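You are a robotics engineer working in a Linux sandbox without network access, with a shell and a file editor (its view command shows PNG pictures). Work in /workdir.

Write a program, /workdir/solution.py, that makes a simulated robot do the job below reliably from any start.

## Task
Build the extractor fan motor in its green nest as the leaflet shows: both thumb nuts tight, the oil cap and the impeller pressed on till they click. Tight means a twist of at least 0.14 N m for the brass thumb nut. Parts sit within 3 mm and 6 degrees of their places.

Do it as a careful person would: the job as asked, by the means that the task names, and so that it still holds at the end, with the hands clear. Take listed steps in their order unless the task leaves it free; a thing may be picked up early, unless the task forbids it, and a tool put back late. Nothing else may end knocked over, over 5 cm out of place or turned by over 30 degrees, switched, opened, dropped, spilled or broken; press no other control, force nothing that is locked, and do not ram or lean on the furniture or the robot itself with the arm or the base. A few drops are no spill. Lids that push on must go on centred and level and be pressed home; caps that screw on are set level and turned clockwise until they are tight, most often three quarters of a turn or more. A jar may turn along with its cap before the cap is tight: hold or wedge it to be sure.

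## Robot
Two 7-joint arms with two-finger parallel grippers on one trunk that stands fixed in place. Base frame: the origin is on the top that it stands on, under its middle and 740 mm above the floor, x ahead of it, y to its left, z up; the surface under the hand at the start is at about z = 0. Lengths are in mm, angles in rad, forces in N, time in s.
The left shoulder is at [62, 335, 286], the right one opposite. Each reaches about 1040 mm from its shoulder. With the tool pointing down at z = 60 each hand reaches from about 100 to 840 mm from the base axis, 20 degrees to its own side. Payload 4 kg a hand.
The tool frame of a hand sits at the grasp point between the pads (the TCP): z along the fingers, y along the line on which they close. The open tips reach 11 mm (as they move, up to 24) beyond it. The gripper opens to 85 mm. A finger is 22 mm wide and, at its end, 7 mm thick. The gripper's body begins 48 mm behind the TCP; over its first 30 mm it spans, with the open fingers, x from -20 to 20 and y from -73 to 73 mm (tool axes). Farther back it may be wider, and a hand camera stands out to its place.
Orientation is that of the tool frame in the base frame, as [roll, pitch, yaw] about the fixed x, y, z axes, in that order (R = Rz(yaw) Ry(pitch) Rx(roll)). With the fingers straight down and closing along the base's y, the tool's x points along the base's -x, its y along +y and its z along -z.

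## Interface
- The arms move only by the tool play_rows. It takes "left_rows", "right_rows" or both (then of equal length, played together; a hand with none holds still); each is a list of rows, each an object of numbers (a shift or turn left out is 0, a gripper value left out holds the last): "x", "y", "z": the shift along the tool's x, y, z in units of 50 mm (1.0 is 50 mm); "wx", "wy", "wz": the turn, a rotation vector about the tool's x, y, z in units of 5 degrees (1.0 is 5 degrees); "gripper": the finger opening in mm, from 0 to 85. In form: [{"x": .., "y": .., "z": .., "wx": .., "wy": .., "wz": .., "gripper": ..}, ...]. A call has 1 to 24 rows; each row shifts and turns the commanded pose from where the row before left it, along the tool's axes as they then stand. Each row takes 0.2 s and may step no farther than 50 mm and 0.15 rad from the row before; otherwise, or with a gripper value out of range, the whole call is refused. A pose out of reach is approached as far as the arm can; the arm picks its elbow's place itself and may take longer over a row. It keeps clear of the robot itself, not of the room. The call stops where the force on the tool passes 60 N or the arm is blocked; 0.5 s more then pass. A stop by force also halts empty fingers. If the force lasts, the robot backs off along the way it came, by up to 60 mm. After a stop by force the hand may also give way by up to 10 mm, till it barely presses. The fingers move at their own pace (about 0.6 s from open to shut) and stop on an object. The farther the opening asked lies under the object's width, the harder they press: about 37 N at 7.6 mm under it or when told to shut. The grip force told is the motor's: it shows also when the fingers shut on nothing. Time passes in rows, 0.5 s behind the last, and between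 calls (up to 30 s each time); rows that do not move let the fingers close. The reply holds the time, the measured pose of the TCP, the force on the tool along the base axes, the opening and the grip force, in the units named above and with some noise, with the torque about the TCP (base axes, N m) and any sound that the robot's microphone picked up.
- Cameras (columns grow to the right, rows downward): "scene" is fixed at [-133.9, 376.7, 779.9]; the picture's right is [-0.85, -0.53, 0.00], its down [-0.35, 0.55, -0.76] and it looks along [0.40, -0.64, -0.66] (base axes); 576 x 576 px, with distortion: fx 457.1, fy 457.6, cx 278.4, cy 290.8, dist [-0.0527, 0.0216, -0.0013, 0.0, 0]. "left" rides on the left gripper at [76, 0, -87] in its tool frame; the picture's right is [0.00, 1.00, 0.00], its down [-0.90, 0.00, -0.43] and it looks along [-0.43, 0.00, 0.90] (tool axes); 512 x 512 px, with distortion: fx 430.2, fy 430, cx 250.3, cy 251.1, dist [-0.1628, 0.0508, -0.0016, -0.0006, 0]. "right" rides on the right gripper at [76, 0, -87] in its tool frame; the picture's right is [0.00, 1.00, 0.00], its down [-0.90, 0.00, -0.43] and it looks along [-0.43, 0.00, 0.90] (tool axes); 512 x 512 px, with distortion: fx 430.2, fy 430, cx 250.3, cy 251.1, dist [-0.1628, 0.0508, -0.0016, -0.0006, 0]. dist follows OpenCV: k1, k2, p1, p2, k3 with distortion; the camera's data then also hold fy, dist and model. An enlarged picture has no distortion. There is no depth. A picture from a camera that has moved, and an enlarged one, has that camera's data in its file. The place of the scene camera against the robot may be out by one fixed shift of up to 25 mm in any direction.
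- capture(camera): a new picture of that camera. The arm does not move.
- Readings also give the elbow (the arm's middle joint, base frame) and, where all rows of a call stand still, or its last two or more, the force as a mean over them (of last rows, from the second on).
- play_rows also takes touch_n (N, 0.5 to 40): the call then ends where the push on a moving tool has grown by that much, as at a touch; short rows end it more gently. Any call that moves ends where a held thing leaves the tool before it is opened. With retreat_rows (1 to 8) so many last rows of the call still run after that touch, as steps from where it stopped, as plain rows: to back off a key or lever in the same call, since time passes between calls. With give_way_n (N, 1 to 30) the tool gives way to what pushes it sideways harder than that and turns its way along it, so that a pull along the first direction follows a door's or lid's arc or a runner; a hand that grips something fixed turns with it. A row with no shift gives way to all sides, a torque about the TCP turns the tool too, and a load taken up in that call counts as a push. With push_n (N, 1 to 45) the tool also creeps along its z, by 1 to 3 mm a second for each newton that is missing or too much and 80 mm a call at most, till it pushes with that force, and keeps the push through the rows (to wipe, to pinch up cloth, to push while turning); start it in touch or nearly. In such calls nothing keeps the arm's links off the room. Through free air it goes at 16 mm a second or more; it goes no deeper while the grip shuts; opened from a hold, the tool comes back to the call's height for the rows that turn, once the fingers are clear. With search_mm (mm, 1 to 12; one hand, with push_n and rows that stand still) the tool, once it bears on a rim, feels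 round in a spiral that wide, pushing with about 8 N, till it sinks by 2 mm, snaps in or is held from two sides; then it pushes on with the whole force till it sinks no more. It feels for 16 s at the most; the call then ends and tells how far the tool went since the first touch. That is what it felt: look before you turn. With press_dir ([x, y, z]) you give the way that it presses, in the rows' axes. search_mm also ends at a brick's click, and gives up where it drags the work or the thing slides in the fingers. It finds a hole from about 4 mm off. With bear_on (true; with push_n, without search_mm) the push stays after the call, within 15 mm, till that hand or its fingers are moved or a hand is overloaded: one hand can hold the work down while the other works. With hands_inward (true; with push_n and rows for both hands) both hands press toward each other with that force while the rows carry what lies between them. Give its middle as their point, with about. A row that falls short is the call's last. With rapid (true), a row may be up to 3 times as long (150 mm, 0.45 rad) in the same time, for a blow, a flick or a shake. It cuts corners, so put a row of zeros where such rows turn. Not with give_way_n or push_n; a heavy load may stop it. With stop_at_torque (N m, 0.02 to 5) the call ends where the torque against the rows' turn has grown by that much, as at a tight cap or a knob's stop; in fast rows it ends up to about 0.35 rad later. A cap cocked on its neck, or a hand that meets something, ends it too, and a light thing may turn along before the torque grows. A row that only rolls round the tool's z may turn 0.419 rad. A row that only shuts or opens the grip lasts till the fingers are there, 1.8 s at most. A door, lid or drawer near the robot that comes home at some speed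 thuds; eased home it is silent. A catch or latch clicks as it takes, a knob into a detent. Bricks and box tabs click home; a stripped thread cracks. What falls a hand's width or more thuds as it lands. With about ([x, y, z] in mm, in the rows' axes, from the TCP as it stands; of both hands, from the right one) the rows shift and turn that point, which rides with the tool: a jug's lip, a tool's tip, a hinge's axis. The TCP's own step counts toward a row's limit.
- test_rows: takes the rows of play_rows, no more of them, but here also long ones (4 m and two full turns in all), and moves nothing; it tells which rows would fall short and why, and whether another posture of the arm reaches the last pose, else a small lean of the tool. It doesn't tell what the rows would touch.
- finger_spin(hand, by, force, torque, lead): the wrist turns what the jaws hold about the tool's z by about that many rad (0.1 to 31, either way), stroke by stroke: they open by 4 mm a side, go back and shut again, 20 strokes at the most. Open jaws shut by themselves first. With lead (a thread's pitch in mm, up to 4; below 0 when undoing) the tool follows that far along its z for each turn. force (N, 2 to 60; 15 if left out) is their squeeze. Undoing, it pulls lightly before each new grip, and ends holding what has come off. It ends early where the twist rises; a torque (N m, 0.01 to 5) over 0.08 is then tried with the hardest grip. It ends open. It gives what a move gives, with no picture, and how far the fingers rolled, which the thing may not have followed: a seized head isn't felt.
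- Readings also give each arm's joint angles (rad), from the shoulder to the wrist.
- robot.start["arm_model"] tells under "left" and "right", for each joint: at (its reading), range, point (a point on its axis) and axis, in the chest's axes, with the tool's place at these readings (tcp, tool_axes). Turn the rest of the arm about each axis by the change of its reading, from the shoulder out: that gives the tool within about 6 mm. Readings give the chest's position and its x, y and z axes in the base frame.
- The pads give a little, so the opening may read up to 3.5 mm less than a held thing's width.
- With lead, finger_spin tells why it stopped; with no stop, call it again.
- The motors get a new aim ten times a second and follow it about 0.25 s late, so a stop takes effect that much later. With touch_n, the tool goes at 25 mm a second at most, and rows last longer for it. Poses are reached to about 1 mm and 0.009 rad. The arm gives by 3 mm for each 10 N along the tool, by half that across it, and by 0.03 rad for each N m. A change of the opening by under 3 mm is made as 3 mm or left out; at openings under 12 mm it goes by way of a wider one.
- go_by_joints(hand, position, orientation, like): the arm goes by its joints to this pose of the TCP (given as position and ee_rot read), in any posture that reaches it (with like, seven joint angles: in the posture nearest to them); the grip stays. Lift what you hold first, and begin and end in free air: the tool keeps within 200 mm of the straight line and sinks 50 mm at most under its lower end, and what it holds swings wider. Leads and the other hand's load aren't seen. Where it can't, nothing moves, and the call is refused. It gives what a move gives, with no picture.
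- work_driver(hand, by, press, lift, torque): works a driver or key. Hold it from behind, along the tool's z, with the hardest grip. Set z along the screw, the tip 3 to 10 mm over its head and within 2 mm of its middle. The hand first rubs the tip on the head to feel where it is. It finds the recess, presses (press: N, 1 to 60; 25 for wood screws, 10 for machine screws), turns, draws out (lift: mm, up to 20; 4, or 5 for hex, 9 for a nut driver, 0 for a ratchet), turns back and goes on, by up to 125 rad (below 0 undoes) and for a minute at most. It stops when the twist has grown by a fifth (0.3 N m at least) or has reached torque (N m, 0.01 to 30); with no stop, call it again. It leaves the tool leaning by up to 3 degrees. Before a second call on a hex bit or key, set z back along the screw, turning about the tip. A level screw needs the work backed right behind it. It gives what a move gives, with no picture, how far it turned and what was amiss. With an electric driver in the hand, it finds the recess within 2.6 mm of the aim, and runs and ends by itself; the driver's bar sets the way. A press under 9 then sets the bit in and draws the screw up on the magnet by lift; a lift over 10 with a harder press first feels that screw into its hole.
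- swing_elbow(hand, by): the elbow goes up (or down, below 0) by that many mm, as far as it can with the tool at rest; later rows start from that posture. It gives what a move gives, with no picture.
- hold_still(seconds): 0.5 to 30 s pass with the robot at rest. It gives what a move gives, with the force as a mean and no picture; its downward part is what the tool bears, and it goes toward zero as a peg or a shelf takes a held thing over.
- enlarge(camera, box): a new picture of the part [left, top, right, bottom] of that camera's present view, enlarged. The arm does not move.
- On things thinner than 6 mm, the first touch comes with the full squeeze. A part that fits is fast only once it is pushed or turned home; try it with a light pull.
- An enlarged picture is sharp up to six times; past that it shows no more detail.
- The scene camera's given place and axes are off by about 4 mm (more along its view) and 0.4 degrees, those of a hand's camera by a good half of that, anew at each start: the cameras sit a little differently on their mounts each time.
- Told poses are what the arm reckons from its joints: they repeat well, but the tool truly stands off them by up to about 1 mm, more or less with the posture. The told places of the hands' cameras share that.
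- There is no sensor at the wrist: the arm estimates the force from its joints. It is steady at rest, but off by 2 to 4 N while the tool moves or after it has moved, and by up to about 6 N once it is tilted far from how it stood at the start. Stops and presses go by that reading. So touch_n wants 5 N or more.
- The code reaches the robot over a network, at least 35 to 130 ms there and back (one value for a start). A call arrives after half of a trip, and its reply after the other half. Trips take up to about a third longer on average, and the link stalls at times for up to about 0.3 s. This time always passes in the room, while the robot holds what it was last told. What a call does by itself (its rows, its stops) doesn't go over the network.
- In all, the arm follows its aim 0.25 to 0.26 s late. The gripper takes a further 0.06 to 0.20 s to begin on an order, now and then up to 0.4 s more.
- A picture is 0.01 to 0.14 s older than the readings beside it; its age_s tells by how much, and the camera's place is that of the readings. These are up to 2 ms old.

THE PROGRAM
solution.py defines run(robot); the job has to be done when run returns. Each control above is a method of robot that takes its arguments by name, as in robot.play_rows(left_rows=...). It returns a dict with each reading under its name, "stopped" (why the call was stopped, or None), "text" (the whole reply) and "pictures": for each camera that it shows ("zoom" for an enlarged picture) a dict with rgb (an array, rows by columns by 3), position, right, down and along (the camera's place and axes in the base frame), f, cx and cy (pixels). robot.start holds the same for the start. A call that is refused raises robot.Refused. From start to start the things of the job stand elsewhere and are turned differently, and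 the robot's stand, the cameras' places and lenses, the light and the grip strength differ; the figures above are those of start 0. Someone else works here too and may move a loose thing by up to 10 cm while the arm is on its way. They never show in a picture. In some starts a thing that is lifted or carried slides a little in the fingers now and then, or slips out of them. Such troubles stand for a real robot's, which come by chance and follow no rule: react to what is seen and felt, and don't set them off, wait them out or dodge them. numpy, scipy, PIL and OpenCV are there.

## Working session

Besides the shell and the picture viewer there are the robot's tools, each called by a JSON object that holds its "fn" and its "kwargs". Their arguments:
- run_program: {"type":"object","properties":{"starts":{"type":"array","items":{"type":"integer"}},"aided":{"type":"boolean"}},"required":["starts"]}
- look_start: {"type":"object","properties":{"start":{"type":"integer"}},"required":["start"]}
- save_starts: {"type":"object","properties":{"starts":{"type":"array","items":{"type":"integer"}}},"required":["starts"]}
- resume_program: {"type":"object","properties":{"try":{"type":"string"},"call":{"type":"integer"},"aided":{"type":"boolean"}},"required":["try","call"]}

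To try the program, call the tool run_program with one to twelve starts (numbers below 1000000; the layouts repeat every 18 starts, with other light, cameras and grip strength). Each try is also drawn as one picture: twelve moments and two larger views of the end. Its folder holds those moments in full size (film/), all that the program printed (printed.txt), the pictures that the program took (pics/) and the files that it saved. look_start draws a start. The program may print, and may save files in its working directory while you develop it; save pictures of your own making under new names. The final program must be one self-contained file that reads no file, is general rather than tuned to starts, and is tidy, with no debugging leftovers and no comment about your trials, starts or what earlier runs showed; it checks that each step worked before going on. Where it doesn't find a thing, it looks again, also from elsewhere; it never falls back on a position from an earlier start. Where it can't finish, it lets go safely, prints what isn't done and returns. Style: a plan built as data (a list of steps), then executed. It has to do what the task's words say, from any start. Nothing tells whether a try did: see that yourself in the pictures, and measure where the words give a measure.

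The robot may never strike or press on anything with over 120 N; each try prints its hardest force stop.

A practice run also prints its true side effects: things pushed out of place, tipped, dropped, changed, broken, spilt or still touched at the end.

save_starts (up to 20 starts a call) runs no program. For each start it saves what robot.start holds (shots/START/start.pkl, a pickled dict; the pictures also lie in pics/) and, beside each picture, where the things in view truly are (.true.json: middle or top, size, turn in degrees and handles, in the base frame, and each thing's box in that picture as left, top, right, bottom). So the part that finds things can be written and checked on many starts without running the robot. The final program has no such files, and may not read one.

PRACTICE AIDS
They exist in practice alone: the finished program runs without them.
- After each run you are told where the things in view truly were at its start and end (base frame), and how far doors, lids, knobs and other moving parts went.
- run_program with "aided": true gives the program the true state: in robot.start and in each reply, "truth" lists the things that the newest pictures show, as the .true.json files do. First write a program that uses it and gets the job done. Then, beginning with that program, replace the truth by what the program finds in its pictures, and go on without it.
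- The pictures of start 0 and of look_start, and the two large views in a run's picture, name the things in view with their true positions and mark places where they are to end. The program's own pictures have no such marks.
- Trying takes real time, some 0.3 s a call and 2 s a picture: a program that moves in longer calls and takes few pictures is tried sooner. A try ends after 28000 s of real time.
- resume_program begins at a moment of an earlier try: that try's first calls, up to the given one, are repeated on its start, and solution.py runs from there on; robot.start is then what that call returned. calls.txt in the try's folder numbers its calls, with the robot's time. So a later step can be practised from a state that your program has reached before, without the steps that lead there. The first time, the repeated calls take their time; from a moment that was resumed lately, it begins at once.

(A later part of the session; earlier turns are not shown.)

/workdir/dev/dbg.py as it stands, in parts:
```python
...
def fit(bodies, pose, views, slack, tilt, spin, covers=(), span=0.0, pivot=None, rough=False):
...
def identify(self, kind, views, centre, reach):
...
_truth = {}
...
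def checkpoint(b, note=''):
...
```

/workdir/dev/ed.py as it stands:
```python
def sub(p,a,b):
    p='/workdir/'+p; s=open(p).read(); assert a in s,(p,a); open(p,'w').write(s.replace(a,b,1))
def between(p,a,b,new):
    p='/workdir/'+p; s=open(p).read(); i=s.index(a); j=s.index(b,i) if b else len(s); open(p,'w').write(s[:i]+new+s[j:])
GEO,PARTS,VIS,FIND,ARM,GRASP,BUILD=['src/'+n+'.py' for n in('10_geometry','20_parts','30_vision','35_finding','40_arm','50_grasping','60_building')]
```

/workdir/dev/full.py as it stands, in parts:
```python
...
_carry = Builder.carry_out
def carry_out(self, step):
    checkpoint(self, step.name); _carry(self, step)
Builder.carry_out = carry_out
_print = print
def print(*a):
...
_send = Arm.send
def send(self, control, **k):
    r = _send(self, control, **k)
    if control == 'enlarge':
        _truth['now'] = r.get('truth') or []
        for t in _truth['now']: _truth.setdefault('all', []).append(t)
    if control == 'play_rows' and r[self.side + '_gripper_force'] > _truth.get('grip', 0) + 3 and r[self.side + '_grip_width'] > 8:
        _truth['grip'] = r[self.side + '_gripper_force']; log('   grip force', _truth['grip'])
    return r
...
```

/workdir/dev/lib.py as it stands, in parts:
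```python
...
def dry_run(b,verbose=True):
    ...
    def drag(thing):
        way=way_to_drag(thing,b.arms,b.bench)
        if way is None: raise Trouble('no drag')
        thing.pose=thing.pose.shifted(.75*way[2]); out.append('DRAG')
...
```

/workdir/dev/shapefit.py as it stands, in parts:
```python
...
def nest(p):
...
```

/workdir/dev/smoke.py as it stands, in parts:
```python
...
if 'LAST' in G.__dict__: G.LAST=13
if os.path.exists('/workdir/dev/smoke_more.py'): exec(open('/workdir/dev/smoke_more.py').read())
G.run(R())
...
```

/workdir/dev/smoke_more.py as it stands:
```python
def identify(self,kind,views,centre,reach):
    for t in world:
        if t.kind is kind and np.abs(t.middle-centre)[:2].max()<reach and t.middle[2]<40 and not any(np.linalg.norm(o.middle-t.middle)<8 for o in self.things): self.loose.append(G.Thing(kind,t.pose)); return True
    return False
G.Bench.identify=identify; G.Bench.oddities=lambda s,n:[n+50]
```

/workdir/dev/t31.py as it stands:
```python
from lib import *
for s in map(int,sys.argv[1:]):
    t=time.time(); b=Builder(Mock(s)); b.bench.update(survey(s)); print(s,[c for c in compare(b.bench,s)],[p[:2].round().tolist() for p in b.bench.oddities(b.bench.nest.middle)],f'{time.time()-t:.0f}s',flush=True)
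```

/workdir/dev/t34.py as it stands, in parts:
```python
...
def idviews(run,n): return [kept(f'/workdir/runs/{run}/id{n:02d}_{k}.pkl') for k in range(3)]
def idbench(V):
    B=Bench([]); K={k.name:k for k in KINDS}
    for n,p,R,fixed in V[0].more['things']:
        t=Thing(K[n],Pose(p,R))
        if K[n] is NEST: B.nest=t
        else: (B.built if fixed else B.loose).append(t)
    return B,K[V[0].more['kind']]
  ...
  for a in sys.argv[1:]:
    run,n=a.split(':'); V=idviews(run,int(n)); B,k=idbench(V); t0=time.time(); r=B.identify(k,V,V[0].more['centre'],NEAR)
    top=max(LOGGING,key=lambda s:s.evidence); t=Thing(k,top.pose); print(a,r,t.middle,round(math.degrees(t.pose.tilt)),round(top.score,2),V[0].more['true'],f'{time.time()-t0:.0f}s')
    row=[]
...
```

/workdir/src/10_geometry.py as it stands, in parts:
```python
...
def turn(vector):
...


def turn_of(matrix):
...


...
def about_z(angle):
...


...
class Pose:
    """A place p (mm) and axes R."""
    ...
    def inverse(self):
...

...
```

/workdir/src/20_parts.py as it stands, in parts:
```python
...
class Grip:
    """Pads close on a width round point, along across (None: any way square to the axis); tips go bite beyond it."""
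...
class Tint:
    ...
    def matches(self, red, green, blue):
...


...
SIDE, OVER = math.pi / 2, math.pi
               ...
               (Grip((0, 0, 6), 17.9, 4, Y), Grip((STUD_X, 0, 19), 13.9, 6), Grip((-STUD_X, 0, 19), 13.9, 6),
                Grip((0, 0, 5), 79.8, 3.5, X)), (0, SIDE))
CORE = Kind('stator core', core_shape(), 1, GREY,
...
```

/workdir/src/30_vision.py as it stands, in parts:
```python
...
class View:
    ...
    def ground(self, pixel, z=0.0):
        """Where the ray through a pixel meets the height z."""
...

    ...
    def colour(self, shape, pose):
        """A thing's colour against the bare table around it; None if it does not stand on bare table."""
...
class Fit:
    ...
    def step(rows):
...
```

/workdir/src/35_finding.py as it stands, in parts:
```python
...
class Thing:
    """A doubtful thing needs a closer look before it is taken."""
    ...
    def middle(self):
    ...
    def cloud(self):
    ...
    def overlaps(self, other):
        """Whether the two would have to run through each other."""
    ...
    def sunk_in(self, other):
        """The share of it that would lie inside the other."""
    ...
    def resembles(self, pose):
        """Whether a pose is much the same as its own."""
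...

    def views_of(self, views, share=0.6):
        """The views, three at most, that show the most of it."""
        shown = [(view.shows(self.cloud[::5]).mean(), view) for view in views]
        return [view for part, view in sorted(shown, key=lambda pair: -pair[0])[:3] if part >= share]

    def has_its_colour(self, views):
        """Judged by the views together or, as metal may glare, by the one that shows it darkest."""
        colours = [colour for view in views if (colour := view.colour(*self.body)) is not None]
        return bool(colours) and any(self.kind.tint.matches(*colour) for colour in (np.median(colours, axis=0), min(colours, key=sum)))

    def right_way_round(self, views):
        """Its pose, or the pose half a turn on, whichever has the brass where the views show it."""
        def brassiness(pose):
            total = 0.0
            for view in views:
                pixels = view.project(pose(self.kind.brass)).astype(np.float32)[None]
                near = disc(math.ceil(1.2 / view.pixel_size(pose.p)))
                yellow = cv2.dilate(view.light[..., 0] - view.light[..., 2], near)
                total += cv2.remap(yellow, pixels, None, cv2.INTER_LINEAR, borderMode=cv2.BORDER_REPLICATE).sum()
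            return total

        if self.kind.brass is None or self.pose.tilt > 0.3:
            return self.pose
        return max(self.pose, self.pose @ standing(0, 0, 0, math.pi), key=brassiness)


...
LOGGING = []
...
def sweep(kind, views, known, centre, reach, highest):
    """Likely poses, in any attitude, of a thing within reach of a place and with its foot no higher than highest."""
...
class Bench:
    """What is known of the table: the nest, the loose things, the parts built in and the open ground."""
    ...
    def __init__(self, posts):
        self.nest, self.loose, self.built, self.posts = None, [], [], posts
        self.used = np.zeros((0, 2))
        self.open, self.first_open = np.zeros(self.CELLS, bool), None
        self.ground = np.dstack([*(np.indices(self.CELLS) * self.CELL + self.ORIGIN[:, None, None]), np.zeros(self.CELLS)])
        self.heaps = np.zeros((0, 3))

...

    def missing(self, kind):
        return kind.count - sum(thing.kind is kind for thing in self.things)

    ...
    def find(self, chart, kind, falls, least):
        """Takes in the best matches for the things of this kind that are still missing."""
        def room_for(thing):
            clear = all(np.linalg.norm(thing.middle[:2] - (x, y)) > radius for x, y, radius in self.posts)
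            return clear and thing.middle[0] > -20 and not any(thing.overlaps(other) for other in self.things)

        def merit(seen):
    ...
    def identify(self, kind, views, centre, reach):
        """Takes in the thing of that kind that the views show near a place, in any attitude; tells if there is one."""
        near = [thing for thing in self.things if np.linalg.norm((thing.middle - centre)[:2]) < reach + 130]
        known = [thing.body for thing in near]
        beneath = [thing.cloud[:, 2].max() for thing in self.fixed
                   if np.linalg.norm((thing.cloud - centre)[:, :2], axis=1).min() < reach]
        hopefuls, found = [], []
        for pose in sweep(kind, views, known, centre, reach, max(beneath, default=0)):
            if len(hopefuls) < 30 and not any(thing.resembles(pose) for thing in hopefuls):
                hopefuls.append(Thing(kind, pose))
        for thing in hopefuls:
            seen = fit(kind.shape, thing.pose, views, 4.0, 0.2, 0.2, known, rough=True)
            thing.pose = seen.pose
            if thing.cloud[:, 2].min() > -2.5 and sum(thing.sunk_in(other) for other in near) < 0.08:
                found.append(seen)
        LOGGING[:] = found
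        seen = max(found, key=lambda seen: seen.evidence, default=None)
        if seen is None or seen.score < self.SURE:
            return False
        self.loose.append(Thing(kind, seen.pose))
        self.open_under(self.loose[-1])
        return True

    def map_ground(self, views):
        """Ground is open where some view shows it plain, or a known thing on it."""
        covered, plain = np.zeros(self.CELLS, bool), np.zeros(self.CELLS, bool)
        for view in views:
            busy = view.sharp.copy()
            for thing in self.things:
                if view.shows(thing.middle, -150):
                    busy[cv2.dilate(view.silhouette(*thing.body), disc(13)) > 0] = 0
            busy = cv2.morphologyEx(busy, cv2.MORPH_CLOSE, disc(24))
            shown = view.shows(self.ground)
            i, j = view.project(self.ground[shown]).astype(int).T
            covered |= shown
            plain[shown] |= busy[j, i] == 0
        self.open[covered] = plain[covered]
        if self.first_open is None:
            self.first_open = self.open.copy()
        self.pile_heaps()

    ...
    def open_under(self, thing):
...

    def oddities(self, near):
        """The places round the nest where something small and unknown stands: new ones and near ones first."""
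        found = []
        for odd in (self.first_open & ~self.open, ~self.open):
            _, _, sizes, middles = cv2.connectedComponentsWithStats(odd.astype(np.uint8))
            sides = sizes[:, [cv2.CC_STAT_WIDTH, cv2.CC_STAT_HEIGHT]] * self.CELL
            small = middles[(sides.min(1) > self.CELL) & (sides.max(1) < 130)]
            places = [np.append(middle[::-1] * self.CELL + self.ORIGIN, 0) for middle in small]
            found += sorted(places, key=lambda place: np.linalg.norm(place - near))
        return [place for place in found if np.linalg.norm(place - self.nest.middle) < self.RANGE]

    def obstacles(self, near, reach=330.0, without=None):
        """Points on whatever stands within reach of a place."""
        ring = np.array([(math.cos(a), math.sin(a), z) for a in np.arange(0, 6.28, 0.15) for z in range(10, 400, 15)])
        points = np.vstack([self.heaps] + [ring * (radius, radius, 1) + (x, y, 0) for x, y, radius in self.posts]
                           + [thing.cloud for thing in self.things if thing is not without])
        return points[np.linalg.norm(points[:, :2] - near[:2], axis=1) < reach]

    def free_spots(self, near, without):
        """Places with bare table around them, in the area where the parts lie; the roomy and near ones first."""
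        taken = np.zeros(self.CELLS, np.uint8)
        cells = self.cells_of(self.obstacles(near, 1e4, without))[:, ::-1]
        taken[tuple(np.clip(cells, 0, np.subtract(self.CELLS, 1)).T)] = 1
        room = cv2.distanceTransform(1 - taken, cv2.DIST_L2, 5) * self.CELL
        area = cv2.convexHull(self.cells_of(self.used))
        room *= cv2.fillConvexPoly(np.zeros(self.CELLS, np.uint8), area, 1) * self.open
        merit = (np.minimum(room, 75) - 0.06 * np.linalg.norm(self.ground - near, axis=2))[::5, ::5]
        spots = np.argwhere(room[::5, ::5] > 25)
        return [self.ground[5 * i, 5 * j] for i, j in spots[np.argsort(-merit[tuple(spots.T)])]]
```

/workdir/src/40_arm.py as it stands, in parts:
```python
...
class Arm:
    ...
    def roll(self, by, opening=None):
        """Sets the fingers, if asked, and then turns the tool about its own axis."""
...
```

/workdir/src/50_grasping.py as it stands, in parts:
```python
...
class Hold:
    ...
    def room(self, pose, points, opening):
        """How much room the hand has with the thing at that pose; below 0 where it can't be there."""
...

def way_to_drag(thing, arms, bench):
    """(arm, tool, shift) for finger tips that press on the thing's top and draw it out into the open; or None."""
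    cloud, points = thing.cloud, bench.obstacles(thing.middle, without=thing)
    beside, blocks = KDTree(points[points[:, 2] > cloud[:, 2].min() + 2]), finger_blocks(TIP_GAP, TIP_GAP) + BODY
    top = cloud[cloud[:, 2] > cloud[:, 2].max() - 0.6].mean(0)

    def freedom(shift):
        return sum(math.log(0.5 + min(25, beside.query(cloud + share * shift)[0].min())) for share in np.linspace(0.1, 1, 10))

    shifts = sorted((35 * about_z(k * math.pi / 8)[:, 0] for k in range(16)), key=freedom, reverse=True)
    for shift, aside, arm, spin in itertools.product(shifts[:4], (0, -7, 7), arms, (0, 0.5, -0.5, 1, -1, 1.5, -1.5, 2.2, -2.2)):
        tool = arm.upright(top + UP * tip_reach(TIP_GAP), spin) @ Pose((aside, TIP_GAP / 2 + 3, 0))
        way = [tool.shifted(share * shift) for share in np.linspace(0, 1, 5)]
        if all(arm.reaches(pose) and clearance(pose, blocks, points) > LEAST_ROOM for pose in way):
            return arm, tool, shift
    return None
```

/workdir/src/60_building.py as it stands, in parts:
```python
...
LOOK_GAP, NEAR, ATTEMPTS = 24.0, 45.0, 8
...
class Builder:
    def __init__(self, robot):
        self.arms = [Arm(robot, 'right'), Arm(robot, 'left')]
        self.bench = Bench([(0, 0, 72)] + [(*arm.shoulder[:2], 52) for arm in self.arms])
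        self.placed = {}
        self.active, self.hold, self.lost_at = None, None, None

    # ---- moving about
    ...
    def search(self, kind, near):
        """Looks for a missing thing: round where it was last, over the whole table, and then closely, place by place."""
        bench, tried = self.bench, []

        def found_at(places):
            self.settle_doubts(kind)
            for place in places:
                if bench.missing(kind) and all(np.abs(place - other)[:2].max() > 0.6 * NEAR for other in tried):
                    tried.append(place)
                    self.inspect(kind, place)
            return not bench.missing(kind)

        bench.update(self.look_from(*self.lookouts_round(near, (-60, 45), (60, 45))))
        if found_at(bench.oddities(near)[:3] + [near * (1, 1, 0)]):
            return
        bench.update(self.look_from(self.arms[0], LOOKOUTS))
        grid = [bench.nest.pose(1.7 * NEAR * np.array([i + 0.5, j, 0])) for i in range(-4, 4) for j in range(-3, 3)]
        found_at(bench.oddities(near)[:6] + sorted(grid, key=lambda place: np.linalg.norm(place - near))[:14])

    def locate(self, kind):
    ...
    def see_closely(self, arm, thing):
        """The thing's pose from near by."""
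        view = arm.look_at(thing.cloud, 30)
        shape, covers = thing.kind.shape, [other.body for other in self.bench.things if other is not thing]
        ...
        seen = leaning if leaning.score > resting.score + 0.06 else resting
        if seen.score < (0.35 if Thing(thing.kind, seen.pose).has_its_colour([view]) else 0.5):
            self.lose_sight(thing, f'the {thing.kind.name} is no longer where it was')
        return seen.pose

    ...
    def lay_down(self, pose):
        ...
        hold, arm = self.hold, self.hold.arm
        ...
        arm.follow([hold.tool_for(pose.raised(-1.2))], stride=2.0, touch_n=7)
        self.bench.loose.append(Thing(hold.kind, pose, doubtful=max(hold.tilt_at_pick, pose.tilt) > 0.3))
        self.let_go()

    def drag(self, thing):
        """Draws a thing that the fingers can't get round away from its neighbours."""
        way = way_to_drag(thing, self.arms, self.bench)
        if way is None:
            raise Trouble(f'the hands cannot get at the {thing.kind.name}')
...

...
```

View /workdir/tmp/m.png

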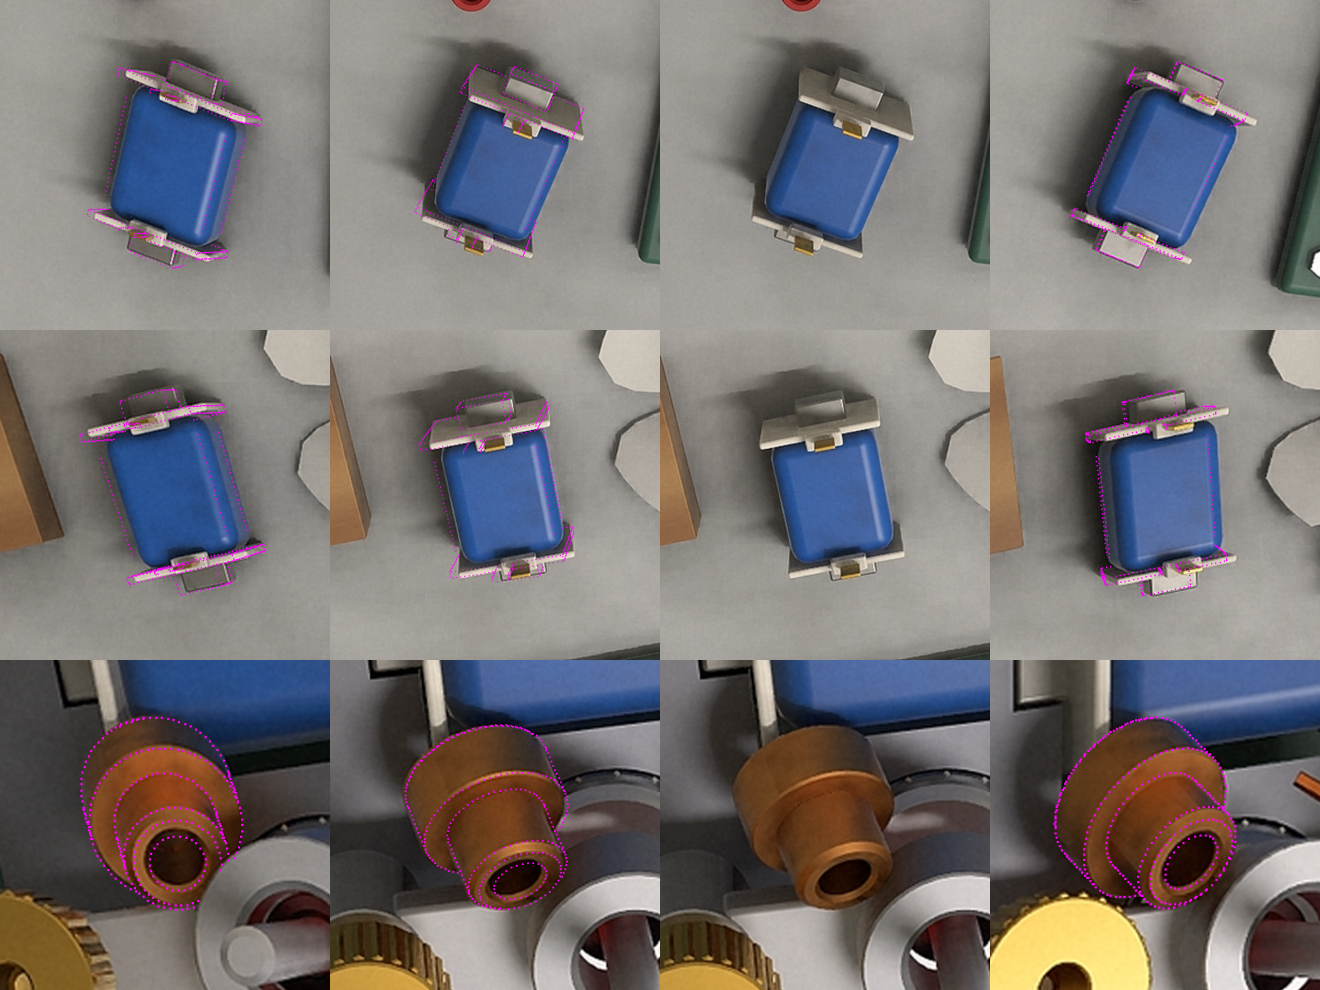

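```bash
cd /workdir && grep -A7 -E "^pick field coil at \[ 502" runs/033_start5/log.txt | grep -v "^  fit\|checkpoint" | cut -c1-150 | head -14; grep -A6 -E "^drag bronze" runs/033_start5/log.txt | cut -c1-150 | head -24; grep -B1 -A3 "thud, thud" runs/033_start27/log.txt | cut -c1-150;  grep -B12 -A3 "thud" runs/033_start27/log.txt | head -24| cut -c1-150
```

```text
pick field coil at [ 502. -420.   19.] tilt 90 right lean 55 w 40.1 open 46.1 [1210s]
!! field coil: the field coil is no longer where it was
   hand at [ 503.6 -359.9   71.9]
recover field coil [1217s]
search field coil [ 502. -420.   19.] [1219s]
--
pick field coil at [ 502. -420.   19.] tilt 90 right lean 55 w 40.1 open 46.1 [1244s]
!! field coil: the field coil is no longer where it was
   hand at [ 504.2 -359.9   72.1]
recover field coil [1251s]
search field coil [ 502. -420.   19.] [1254s]
--
pick field coil at [ 502. -420.   20.] tilt 89 right lean 54 w 40.1 open 46.1 [1295s]
lay_down  [1307s]
drag bronze bush at [ 392. -389.   69.] tilt 148 [2328s]
  fit265 see_closely bronze bush score 0.57 moved [-1.9   0.9   0.43] turned [-0.04  0.08 -0.22] at [ 386.18 -390.25   76.19]
  fit266 see_closely bronze bush score 0.59 moved [-0.13  0.24  0.68] turned [-1.87 -0.04  2.56] at [ 386.13 -389.96   76.93]
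  t=2221.4 row 6 (right hand): the force on the tool changed by as much as was asked
inspect bronze bush [ 400. -364.   69.] [2341s]
  fit267 inspect nest+9 score 0.54 moved [ 0.09  0.22 -0.51] turned [ 0.04 -0.02  0.06] at [ 377.04 -404.08    0.16]
  id71 True [([392.0, -389.0, 68.0], 147, 0.51), ([431.0, -408.0, 94.0], 93, 0.3)] true [([391.0, -390.0, 68.0], 148, 167.0), ([376.0, -404.0, 22.0], 
drag bronze bush at [ 392. -389.   68.] tilt 147 [2365s]
  fit268 see_closely bronze bush score 0.55 moved [-1.7   0.84  0.77] turned [-0.04  0.09 -0.23] at [ 386.4  -390.14   75.74]
  fit269 see_closely bronze bush score 0.59 moved [-0.16  0.3   0.84] turned [-1.86  0.42  1.79] at [ 386.36 -389.74   76.66]
  t=2261.2 row 7 (right hand): the force on the tool changed by as much as was asked
inspect bronze bush [ 401. -364.   69.] [2380s]
  fit270 inspect nest+9 score 0.49 moved [0.24 0.03 0.57] turned [-0.04 -0.02 -0.14] at [ 377.28 -404.03    0.73]
  id72 True [([393.0, -389.0, 68.0], 144, 0.43), ([415.0, -406.0, 77.0], 80, 0.2)] true [([391.0, -390.0, 68.0], 148, 167.0), ([376.0, -404.0, 22.0], 
drag bronze bush at [ 393. -389.   68.] tilt 144 [2405s]
  fit271 see_closely bronze bush score 0.53 moved [-2.04  0.44  0.27] turned [-0.03  0.05  0.33] at [ 386.08 -390.83   75.21]
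  fit272 see_closely bronze bush score 0.53 moved [-0.03  0.06  0.18] turned [-0.59  0.49  0.19] at [ 386.12 -390.71   75.45]
  t=2301.5 row 7 (right hand): the force on the tool changed by as much as was asked
inspect bronze bush [ 401. -364.   68.] [2419s]
  fit273 inspect nest+9 score 0.50 moved [-0.13 -0.27 -0.16] turned [-0.04  0.05 -0.04] at [ 377.13 -404.31    0.58]
  id73 True [([392.0, -389.0, 68.0], 147, 0.46), ([415.0, -406.0, 76.0], 89, 0.18)] true [([390.0, -389.0, 68.0], 149, 168.0), ([376.0, -404.0, 22.0],
drag bronze bush at [ 392. -389.   68.] tilt 147 [2445s]
  fit274 see_closely bronze bush score 0.54 moved [-2.04  0.98  0.51] turned [-0.04  0.08 -0.3 ] at [ 386.19 -389.71   75.84]
  fit275 see_closely bronze bush score 0.58 moved [-0.16  0.34  0.89] turned [-2.7   0.18  2.42] at [ 386.14 -389.2    76.85]
insert first thumb nut [1044s]
  t=1050.1 heard: thud, thud
   forced drop 14 17
!! first thumb nut: the right arm was stopped: forced drop
#### checkpoint 616 recover first thumb nut
  update: new  gone [] missing []
#### checkpoint 33 studded bracket
pick studded bracket at [  75. -242.   34.] tilt 0 right lean 35 w 13.9 open 25.9 [60s]
  fit001 see_closely studded bracket score 0.68 moved [-0.79  0.61  1.23] turned [-0.01 -0.06 -0.1 ] at [  74.01 -241.46   -0.38]
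  fit002 see_closely studded bracket score 0.68 moved [0.09 0.15 0.13] turned [ 0.02 -0.07  0.07] at [  74.15 -241.29   -0.25]
   grip force 18.3
lay_down  [71s]
  fit003 see_held studded bracket score 0.63 moved [ 0.94 -0.62 -0.38] turned [ 0.37  0.07 -0.94] at [ 340.75 -260.69   29.7 ]
pick studded bracket at [ 340. -260.   35.] tilt 0 right lean 0 w 17.9 open 29.9 [81s]
  fit004 see_closely studded bracket score 0.67 moved [ 0.4  -1.05  0.32] turned [-0.07 -0.03  0.01] at [ 340.42 -261.09    0.22]
  fit005 see_closely studded bracket score 0.67 moved [-0.01  0.    0.04] turned [-0.05 -0.08 -0.01] at [ 340.46 -261.12    0.26]
insert studded bracket [87s]
  t=91.3 heard: thud
   forced drop 8 11
!! studded bracket: the right arm was stopped: forced drop
#### checkpoint 54 recover studded bracket
--
   confirm bridge bracket 0.71 [-0.26 -0.36 -0.24] [ 0.64  0.08 -0.47]
  fit231 confirm bridge bracket score 0.69 moved [-0.15  0.   -0.  ] turned [ 0.01 -0.04  0.02] at [ 327.27 -155.49   52.63]
#### checkpoint 596 first thumb nut
pick thumb nut at [ 149. -263.    9.] tilt 0 right lean 35 w 20 open 32 [1021s]
  fit232 see_closely thumb nut score 0.72 moved [-0.79  0.85  1.16] turned [-0.03  0.02  7.94] at [ 147.8  -262.19   -0.31]
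  fit233 see_closely thumb nut score 0.74 moved [ 0.   -0.01  0.  ] turned [-0.05  0.   -9.21] at [ 147.8  -262.21   -0.31]
lay_down  [1029s]
```

```bash
cd /workdir/dev && export OMP_NUM_THREADS=1 && cat > x.py <<'EOF'
from ed import *
between(FIND,"    def has_its_colour(","    def right_way_round",'''    def has_its_colour(self, views):
        """Judged by the views together or, as metal may glare, by the darkest; None if they can't tell."""
        colours = [colour for view in views if (colour := view.colour(*self.body)) is not None]
        if not colours:
            return None
        return any(self.kind.tint.matches(*colour) for colour in (np.median(colours, axis=0), min(colours, key=sum)))

''')
sub(FIND,"""        def room_for(thing):
            clear = all(np.linalg.norm(thing.middle[:2] - (x, y)) > radius for x, y, radius in self.posts)
            return clear and thing.middle[0] > -20 and not any(thing.overlaps(other) for other in self.things)
""","""        def room_for(thing):
            return self.on_table(thing.middle) and not any(thing.overlaps(other) for other in self.things)
""")
sub(FIND,"    def missing(self, kind):",'''    def on_table(self, point):
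        """Whether a place lies before the robot, off its feet."""
        return point[0] > -20 and all(np.linalg.norm(point[:2] - (x, y)) > radius for x, y, radius in self.posts)

    def missing(self, kind):''')
between(FIND,"        hopefuls, found = [], []\n","    def map_ground(",'''
        def settled(poses, rough):
            fits = [fit(kind.shape, pose, views, 4.0, 0.2, 0.2, known, rough=rough) for pose in poses]
            return [seen for seen in fits if possible(Thing(kind, seen.pose))]

        def possible(thing):
            sunk = sum(thing.sunk_in(other) for other in near)
            return self.on_table(thing.middle) and thing.cloud[:, 2].min() > -2.5 and sunk < 0.08

        hopefuls = []
        for pose in sweep(kind, views, known, centre, reach, max(beneath, default=0)):
            if len(hopefuls) < 30 and not any(thing.resembles(pose) for thing in hopefuls):
                hopefuls.append(Thing(kind, pose))
        found = settled([thing.pose for thing in hopefuls], True)
        if not found:
            return False
        for _ in range(2):
            seen = max(found, key=lambda seen: seen.evidence)
            if seen.score > 0.25:
                found += settled(Thing(kind, seen.pose).nudged(), False)
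        LOGGING[:] = found
        seen = max(found, key=lambda seen: seen.evidence)
        thing = Thing(kind, seen.pose)
        if seen.score < self.SURE + 0.15 * (thing.has_its_colour(views) is False):
            return False
        self.loose.append(thing)
        self.open_under(thing)
        return True

''')
sub(FIND,"    def views_of(self",'''    def nudged(self):
        """Its pose turned a little, every way, about its middle."""
        pivot = Pose(self.middle, self.pose.R)
        return [pivot @ Pose(R=turn(0.16 * axis)) @ pivot.inverse() @ self.pose for axis in [*np.eye(3), *-np.eye(3)]]

    def views_of(self''')
sub(FIND,"        self.used = np.zeros((0, 2))\n","        self.used, self.spent = np.zeros((0, 2)), []\n")
sub(FIND,"""        spots = np.argwhere(room[::5, ::5] > 25)
        return [self.ground[5 * i, 5 * j] for i, j in spots[np.argsort(-merit[tuple(spots.T)])]]""","""        cells = np.argwhere(room[::5, ::5] > 25)
        spots = [self.ground[5 * i, 5 * j] for i, j in cells[np.argsort(-merit[tuple(cells.T)])]]
        return [spot for spot in spots if all(np.linalg.norm((spot - other)[:2]) > 30 for other in self.spent)]""")
sub(FIND,'''the roomy and near ones first."""''','''the roomy and near ones first.

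        Spots that are spent have been tried for the part in hand.
        """''')
between(FIND,"    def oddities(self","    def obstacles(",'''    def oddities(self, near, new):
        """The places round the nest where something small and unknown stands, or has newly come; the nearest first."""
        odd = ~self.open & (self.first_open if new else True)
        _, _, sizes, middles = cv2.connectedComponentsWithStats(odd.astype(np.uint8))
        sides = sizes[:, [cv2.CC_STAT_WIDTH, cv2.CC_STAT_HEIGHT]] * self.CELL
        small = middles[(sides.min(1) > self.CELL) & (sides.max(1) < 130)]
        places = [np.append(middle[::-1] * self.CELL + self.ORIGIN, 0) for middle in small]
        places = [place for place in places if self.on_table(place) and np.linalg.norm(place - self.nest.middle) < self.RANGE]
        return sorted(places, key=lambda place: np.linalg.norm(place - near))

''')
sub(BUILD,"found_at(bench.oddities(near)[:3] + [near * (1, 1, 0)])","found_at(bench.oddities(near, new=True)[:2] + [near * (1, 1, 0)])")
sub(BUILD,"""        grid = [bench.nest.pose(1.7 * NEAR * np.array([i + 0.5, j, 0])) for i in range(-4, 4) for j in range(-3, 3)]
        found_at(bench.oddities(near)[:6] + sorted(grid, key=lambda place: np.linalg.norm(place - near))[:14])
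""","""        grid = [bench.nest.pose(1.6 * NEAR * np.array([i, j + 0.2, 0])) for i in range(-4, 5) for j in range(-3, 3)]
        grid.sort(key=lambda place: np.linalg.norm(place - near))
        found_at(bench.oddities(near, new=True)[:4] + grid[:1] + bench.oddities(near, new=False)[:5] + grid[1:14])
""")
sub('dev/smoke_more.py','lambda s,n:','lambda s,n,new:')
sub('dev/t31.py','b.bench.nest.middle)','b.bench.nest.middle,False)')
sub(BUILD,"has_its_colour([view]) else 0.5)","has_its_colour([view]) else 0.43)")
sub(BUILD,"""        self.bench.loose.append(Thing(hold.kind, pose, doubtful=max(hold.tilt_at_pick, pose.tilt) > 0.3))
""","""        self.bench.loose.append(Thing(hold.kind, pose, doubtful=max(hold.tilt_at_pick, pose.tilt) > 0.3))
        self.bench.spent.append(pose(hold.kind.shape.middle))
""")
sub(BUILD,"""    def carry_out(self, step):
""","""    def carry_out(self, step):
        self.bench.spent, self.drags = [], 0
""")
sub(BUILD,"        self.active, self.hold, self.lost_at = None, None, None\n","        self.active, self.hold, self.lost_at, self.drags = None, None, None, 0\n")
sub(BUILD,"        way = way_to_drag(thing, self.arms, self.bench)\n","        way = way_to_drag(thing, self.arms, self.bench, self.drags)\n        self.drags += 1\n")
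sub(GRASP,'''def way_to_drag(thing, arms, bench):
    """(arm, tool, shift) for finger tips that press on the thing's top and draw it out into the open; or None."""''','''def way_to_drag(thing, arms, bench, tried):
    """(arm, tool, shift) for finger tips that press on the thing's top and draw it out into the open; or None.

    The more drags were tried before, the less open a direction is taken.
    """''')
sub(GRASP,"""    shifts = sorted((35 * about_z(k * math.pi / 8)[:, 0] for k in range(16)), key=freedom, reverse=True)
    for shift, aside, arm, spin in itertools.product(shifts[:4], (0, -7, 7), arms, (0, 0.5, -0.5, 1, -1, 1.5, -1.5, 2.2, -2.2)):""","""    shifts = sorted((35 * about_z(k * math.pi / 6)[:, 0] for k in range(12)), key=freedom, reverse=True)
    spins = (0, 0.5, -0.5, 1, -1, 1.5, -1.5, 2.2, -2.2)
    for shift, aside, arm, spin in itertools.product(np.roll(shifts[:7], -tried, axis=0), (0, -7, 7), arms, spins):""")
sub(PARTS,"Grip((0, 0, 5), 79.8, 3.5, X)), (0, SIDE))","Grip((0, 0, 5), 79.8, 3.5, X)), (0, 1.68))")
sub('dev/lib.py','way_to_drag(thing,b.arms,b.bench)','way_to_drag(thing,b.arms,b.bench,0)')
sub('dev/full.py',"    checkpoint(self, step.name); _carry(self, step)","    _truth['t0'] = time.time(); checkpoint(self, step.name); _carry(self, step)")
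sub('dev/full.py',"    r = _send(self, control, **k)\n","    if time.time() - _truth.get('t0', time.time()) > 620 or time.time() - _t0 > 2500: raise RuntimeError('out of time')\n    r = _send(self, control, **k)\n")
sub('dev/t34.py',"    B=Bench([]);","    B=Bench([(0,0,72),(60,330,52),(60,-330,52)]); B.open[:]=True;")
EOF
python3 x.py; python3 t34.py 033_start5:6 033_start5:34 033_start5:22 033_start5:49 033_start27:41 033_start27:36 2>&1 | grep -v Warn
```

```text
033_start5:6 True [ 371.39 -288.95   19.88] 92 0.43 [([369.0, -292.0, 19.0], 90, -14.0)] 10s
033_start5:34 False [ 501.9  -417.26   19.4 ] 94 0.39 [([500.0, -421.0, 19.0], 90, 180.0)] 10s
033_start5:22 False [ 501.9  -417.26   19.4 ] 94 0.39 [([369.0, -292.0, 19.0], 90, -14.0)] 9s
Traceback (most recent call last):
  File "/workdir/dev/t34.py", line 19, in <module>
    im=cv2.copyMakeBorder(im,600,600,600,600,0); row.append(cv2.resize(im[600+2*(u[1]-r):600+2*(u[1]+r),600+2*(u[0]-r):600+2*(u[0]+r)],(330,330),interpolation=cv2.INTER_AREA))
                                                            ~~~~~~~~~~^^^^^^^^^^^^^^^^^^^^^^^^^^^^^^^^^^^^^^^^^^^^^^^^^^^^^^^^^^^^^^^^^^^^^^^^^^^^^^^^^^^^^^^^^^^^^^^^^^^^^^^^
cv2.error: OpenCV(4.12.0) /io/opencv/modules/imgproc/src/resize.cpp:4208: error: (-215:Assertion failed) !ssize.empty() in function 'resize'
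```

```bash
cd /workdir/dev && export OMP_NUM_THREADS=1 && cat > t35.py <<'EOF'
from t34 import *
V=idviews('033_start5',35); B,k=idbench(V); B.identify(k,V,V[0].more['centre'],NEAR); good=B.loose[-1]; print(good.middle,good.pose.R.round(2))
V=idviews('033_start5',34); B,k=idbench(V); print(V[0].more['centre'])
known=[t.body for t in B.things]
f=fit(k.shape,good.pose,V,4,.2,.2,known); print('from true',f.score,f.points,Thing(k,f.pose).middle,Thing(k,f.pose).cloud[:,2].min())
f=fit(k.shape,good.pose,V,4,.2,.2,known,rough=True); print('rough',f.score,f.points,Thing(k,f.pose).middle)
P=sweep(k,V,known,V[0].more['centre'],NEAR,0)
for n,p in enumerate(P[:400]):
    a=np.degrees(np.linalg.norm(turn_of(good.pose.R.T@p.R)))
    if a<20: f=fit(k.shape,p,V,4,.2,.2,known,rough=True); print(n,round(a),p(k.shape.middle),round(f.score,2),Thing(k,f.pose).middle)
B.identify(k,V,V[0].more['centre'],NEAR)
for s in sorted(LOGGING,key=lambda s:-s.evidence)[:4]: print(round(s.score,2),s.points,np.degrees(turn_of(good.pose.R.T@s.pose.R)),s.pose(k.shape.middle))
EOF
python3 t35.py 2>&1 | grep -v Warn
```

```text
[ 501.96 -420.15   19.2 ] [[-1.   -0.    0.01]
 [ 0.01 -0.    1.  ]
 [-0.    1.    0.  ]]
[ 501.88 -420.12   18.71]
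from true 0.555933326254698 1453 [ 501.76 -420.09   19.04] -0.10758538141961793
rough 0.5559211575274093 1454 [ 501.76 -420.09   19.04]
10 12 [ 501.88 -417.09   21.76] 0.38 [ 501.84 -417.7    19.25]
62 14 [ 504.9  -420.12   23.64] 0.56 [ 501.77 -420.09   19.06]
76 9 [ 503.39 -417.09   21.32] 0.56 [ 501.8  -420.1    19.11]
86 13 [ 503.39 -420.12   22.86] 0.56 [ 501.76 -420.09   19.06]
91 11 [ 501.88 -420.12   21.32] 0.55 [ 501.8  -420.1    19.11]
98 15 [ 501.88 -418.61   22.86] 0.56 [ 501.76 -420.09   19.05]
160 18 [ 501.88 -423.15   21.76] 0.4 [ 501.84 -420.4    18.4 ]
0.39 1422 [4.22 0.26 1.21] [ 501.9  -417.26   19.4 ]
0.39 1394 [-1.73 -0.34  1.77] [ 501.86 -417.38   19.85]
0.38 1431 [9.57 0.98 1.05] [ 501.84 -417.7    19.25]
0.38 1432 [9.59 0.75 1.06] [ 501.84 -417.65   19.71]
```

```bash
cd /workdir/dev && export OMP_NUM_THREADS=1 && cat > x.py <<'EOF'
from ed import *
between(FIND,"    def nudged(self","    def views_of(self",'''    def nudged(self):
        """Its pose shifted or turned a little, every way."""
        pivot, axes = Pose(self.middle, self.pose.R), [*np.eye(3), *-np.eye(3)]
        nudges = [Pose(2.5 * axis) for axis in axes] + [Pose(R=turn(0.16 * axis)) for axis in axes]
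        return [pivot @ nudge @ pivot.inverse() @ self.pose for nudge in nudges]

''')
sub(FIND,"thing.cloud[:, 2].min() > -2.5 and","thing.cloud[:, 2].min() > -4 and")
sub('dev/t34.py',"    top=max(LOGGING","    if not LOGGING: print(a,'nothing'); continue\n    top=max(LOGGING")
sub('dev/t34.py',"t0=time.time(); r=","t0=time.time(); LOGGING[:]=[]; r=")
EOF
python3 x.py; python3 t34.py 033_start5:6 033_start5:34 033_start5:22 033_start5:49 033_start27:41 033_start27:36 2>&1 | grep -v Warn
```

```text
033_start5:6 True [ 370.88 -290.87   19.55] 89 0.5 [([369.0, -292.0, 19.0], 90, -14.0)] 11s
033_start5:34 True [ 501.76 -420.09   19.05] 89 0.56 [([500.0, -421.0, 19.0], 90, 180.0)] 11s
033_start5:22 True [ 370.87 -290.76   18.61] 90 0.53 [([369.0, -292.0, 19.0], 90, -14.0)] 11s
033_start5:49 False [ 617.7  -245.08   13.76] 88 0.47 [] 3s
033_start27:41 False [  56.01 -265.82   17.84] 68 0.39 [] 3s
033_start27:36 True [ 365.3  -368.89    9.89] 91 0.51 [([363.0, -367.0, 10.0], 90, 77.0)] 4s
```

```bash
cd /workdir && ls && wc -l src/*.py && cat dev/mk.sh && cat dev/full.py && cat dev/dbg.py
```

```text
__pycache__
dev
pics
runs
shots
solution.py
src
start0
tmp
   13 src/00_head.py
  273 src/10_geometry.py
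  199 src/20_parts.py
  217 src/30_vision.py
  384 src/35_finding.py
  182 src/40_arm.py
  219 src/50_grasping.py
  521 src/60_building.py
 2008 total
#!/bin/bash
# mk.sh extra.py : builds solution.py from src plus a development main
cd /workdir; cat src/*.py ${@/#/dev/} > solution.py; python3 -m py_compile solution.py && wc -l solution.py

# ---- development main
LAST = 13
_carry = Builder.carry_out
def carry_out(self, step):
    _truth['t0'] = time.time(); checkpoint(self, step.name); _carry(self, step)
Builder.carry_out = carry_out
_print = print
def print(*a):
    log('!!', *a)
    if str(a[0]).startswith(('Stopped', 'Not')): _print(str(a[0])[:90])
_send = Arm.send
def send(self, control, **k):
    if time.time() - _truth.get('t0', time.time()) > 620 or time.time() - _t0 > 2500: raise RuntimeError('out of time')
    r = _send(self, control, **k)
    if control == 'enlarge':
        _truth['now'] = r.get('truth') or []
        for t in _truth['now']: _truth.setdefault('all', []).append(t)
    if control == 'play_rows' and r[self.side + '_gripper_force'] > _truth.get('grip', 0) + 3 and r[self.side + '_grip_width'] > 8:
        _truth['grip'] = r[self.side + '_gripper_force']; log('   grip force', _truth['grip'])
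    return r
Arm.send = send
_recover = Builder.recover
def recover(self, step):
    checkpoint(self, 'recover ' + step.name); log('   hand at', self.active.tool.p)
    _truth['all'] = []
    try: return _recover(self, step)
    finally:
        seen = {(t['name'], *t['centre'], t['tilt']) for t in _truth['all'] if step.kind.name.split()[-1] in t['name'] and 'block' not in t['name']}
        if seen: log('   truth', seen)
Builder.recover = recover
_run = run
def run(robot):
    del PLAN[LAST:]
    try: _run(_Counted(robot))
    except Exception:
        import traceback; log(traceback.format_exc()); _print('CRASH')

# ---- development hooks
import pickle, time, sys
np.set_printoptions(precision=2, suppress=True, linewidth=200)
_fit, _n, _log = fit, [0], open('log.txt', 'w')
_last = ['']
def log(*a):
    line = ' '.join(map(str, a))
    if line != _last[0]: _log.write(line + '\n'); _log.flush()
    _last[0] = line
def keep(name, view, **more):
    pickle.dump(dict(rgb=view.rgb, p=view.camera.p, R=view.camera.R, f=view.f, c=view.centre, **more), open(name+'.pkl','wb'))
def fit(bodies, pose, views, slack, tilt, spin, covers=(), span=0.0, pivot=None, rough=False):
    r = _fit(bodies, pose, views, slack, tilt, spin, covers, span, pivot, rough)
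    who = sys._getframe(1).f_code.co_name
    if who == '<genexpr>' or who == '<listcomp>': who = sys._getframe(3).f_code.co_name
    if who == 'refit': who = sys._getframe(2).f_code.co_name
    if who not in ('check', 'calibrate', 'best', 'identify'):
        _n[0] += 1
        B = [(bodies, Pose())] if isinstance(bodies, Shape) else bodies
        name = next((k.name for k in KINDS if k.shape is B[0][0]), 'shaft end') + (f'+{len(B)-1}' if len(B) > 1 else '')
        log(f'  fit{_n[0]:03d} {who} {name} score {r.score:.2f} moved', r.pose(B[0][0].middle) - pose(B[0][0].middle), 'turned', np.degrees(turn_of(r.pose.R @ pose.R.T)), 'at', r.pose.p)
        v = views[0]
        im = cv2.resize((255*(v.rgb[:, :, ::-1]/255.)**.8).astype(np.uint8), None, fx=1.5, fy=1.5, interpolation=cv2.INTER_CUBIC)
        pts, _ = v.visible([(s, r.pose @ p) for s, p in B], covers)
        for u in (v.project(pts)+.5)*1.5-.5:
            i, j = int(round(u[0])), int(round(u[1])); im[j:j+2, i:i+2] = (255, 0, 255)
        cv2.imwrite(f'fit{_n[0]:03d}.jpg', im)
        names = [next((k.name for k in KINDS if k.shape is s), None) for s, _ in B]
        tool = v.covers[0][1] if v.covers else Pose()
        keep(f'fit{_n[0]:03d}', v, tool=(tool.p, tool.R), w=_w[0], start=(pose.p, pose.R), end=(r.pose.p, r.pose.R), bodies=[(n, p.p, p.R) for n, (_, p) in zip(names, B)],
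             covers=[(next((k.name for k in KINDS if k.shape is s), None), p.p, p.R) for s, p in covers])
    return r
_w, _read, _t = [85.], Arm.read, {}
def read(self, reply):
    _read(self, reply); _w[0] = self.width
    if reply.get('stopped'): log(f'  t={reply["t"]:.1f}', reply['stopped'].split(';')[0][11:90])
    for line in reply['text'].splitlines():
        if 'sound' in line or 'heard' in line: log(f'  t={reply["t"]:.1f}', line)
    return reply
Arm.read = read
def traced(cls, name):
    f = getattr(cls, name)
    def g(self, *a, **k):
        t = time.time()
        what = [getattr(x, 'name', None) or getattr(getattr(x, 'kind', None), 'name', '') for x in a]
        more = ''
        for x in a:
            if isinstance(x, Hold): more += f' {x.arm.side} lean {math.degrees(x.lean):.0f} w {x.grip.width} open {x.opening}'
            if isinstance(x, np.ndarray): more += f' {x.round()}'
            if isinstance(x, Thing): more += f' at {x.middle.round()} tilt {math.degrees(x.pose.tilt):.0f}'
        log(f'{name} {what[0] if what else ""}{more} [{t-_t0:.0f}s]')
        return f(self, *a, **k)
    setattr(cls, name, g)
_t0 = time.time()
for _name in ('pick', 'lay_down', 'insert', 'search', 'inspect', 'drag', 'prepare', 'recover', 'screw', 'press', 'confirm'):
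    if hasattr(Builder, _name): traced(Builder, _name)
_update, _u = Bench.update, [0]
def update(self, views):
    _u[0] += 1
    for k, v in enumerate(views): keep(f'sv{k}' if _u[0] == 1 else f'look{_u[0]}_{k}', v)
    before = list(self.things)
    _update(self, views)
    log('  update: new', [(t.kind.name, t.middle.round().tolist(), round(math.degrees(t.pose.tilt))) for t in self.things if t not in before] if _u[0] > 1 else '', 'gone', [t.kind.name for t in before if t not in self.things], 'missing', [k.name for k in KINDS if self.missing(k)])
Bench.update = update

_identify, _i = Bench.identify, [0]
def identify(self, kind, views, centre, reach):
    _i[0] += 1; t = time.time()
    true = [(x['centre'], x['tilt'], x['yaw']) for x in _truth.get('now', []) if kind.name.split()[-1] in x['name'] and 'block' not in x['name'] and np.linalg.norm((x['centre'] - centre)[:2]) < 110]
    for k, v in enumerate(views): keep(f'id{_i[0]:02d}_{k}', v, kind=kind.name, centre=centre, true=true, things=[(x.kind.name, x.pose.p, x.pose.R, x in self.fixed) for x in self.things])
    r = _identify(self, kind, views, centre, reach)
    top = sorted(LOGGING, key=lambda s: -s.evidence)[:2]
    log(f'  id{_i[0]:02d} {r}', [(s.pose(kind.shape.middle).round().tolist(), round(math.degrees(s.pose.tilt)), round(s.score, 2)) for s in top], 'true', true, f'{time.time()-t:.0f}s')
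    return r
Bench.identify = identify
_truth = {}
def _named():
    g = globals(); out = {}
    for k in KINDS:
        out[('kind', k.name)] = k
        for i, x in enumerate(k.grips): out[('grip', k.name, i)] = x
    for s in PLAN: out[('step', s.name)] = s
    for n, c in g.items():
        if isinstance(c, type) and c.__module__ == Pose.__module__: out[('class', n)] = c
    return out
class _Counted:
    def __init__(self, robot, n=0): self._r, self._n = robot, n
    def __getattr__(self, name):
        f = getattr(self._r, name)
        if not callable(f) or isinstance(f, type): return f
        def g(*a, **k):
            r = f(*a, **k); self._n += 1; return r
        return g
def checkpoint(b, note=''):
    robot = b.arms[0].robot; ids = {id(v): k for k, v in _named().items()}; ids[id(robot)] = ('robot',)
    class P(pickle.Pickler):
        def persistent_id(self, o): return ids.get(id(o))
    ground, b.bench.ground = b.bench.ground, None
    with open(f'state{robot._n}.pkl', 'wb') as f: P(f).dump(b)
    b.bench.ground = ground
    log(f'#### checkpoint {robot._n} {note}')
def restore(robot, path):
    robot = _Counted(robot, int(path.split('state')[-1][:-4])); names = _named(); names[('robot',)] = robot
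    class U(pickle.Unpickler):
        def persistent_load(self, k): return names[k]
    b = U(open(path, 'rb')).load(); b.bench.ground = Bench([]).ground; _u[0] = 1
    return b
```

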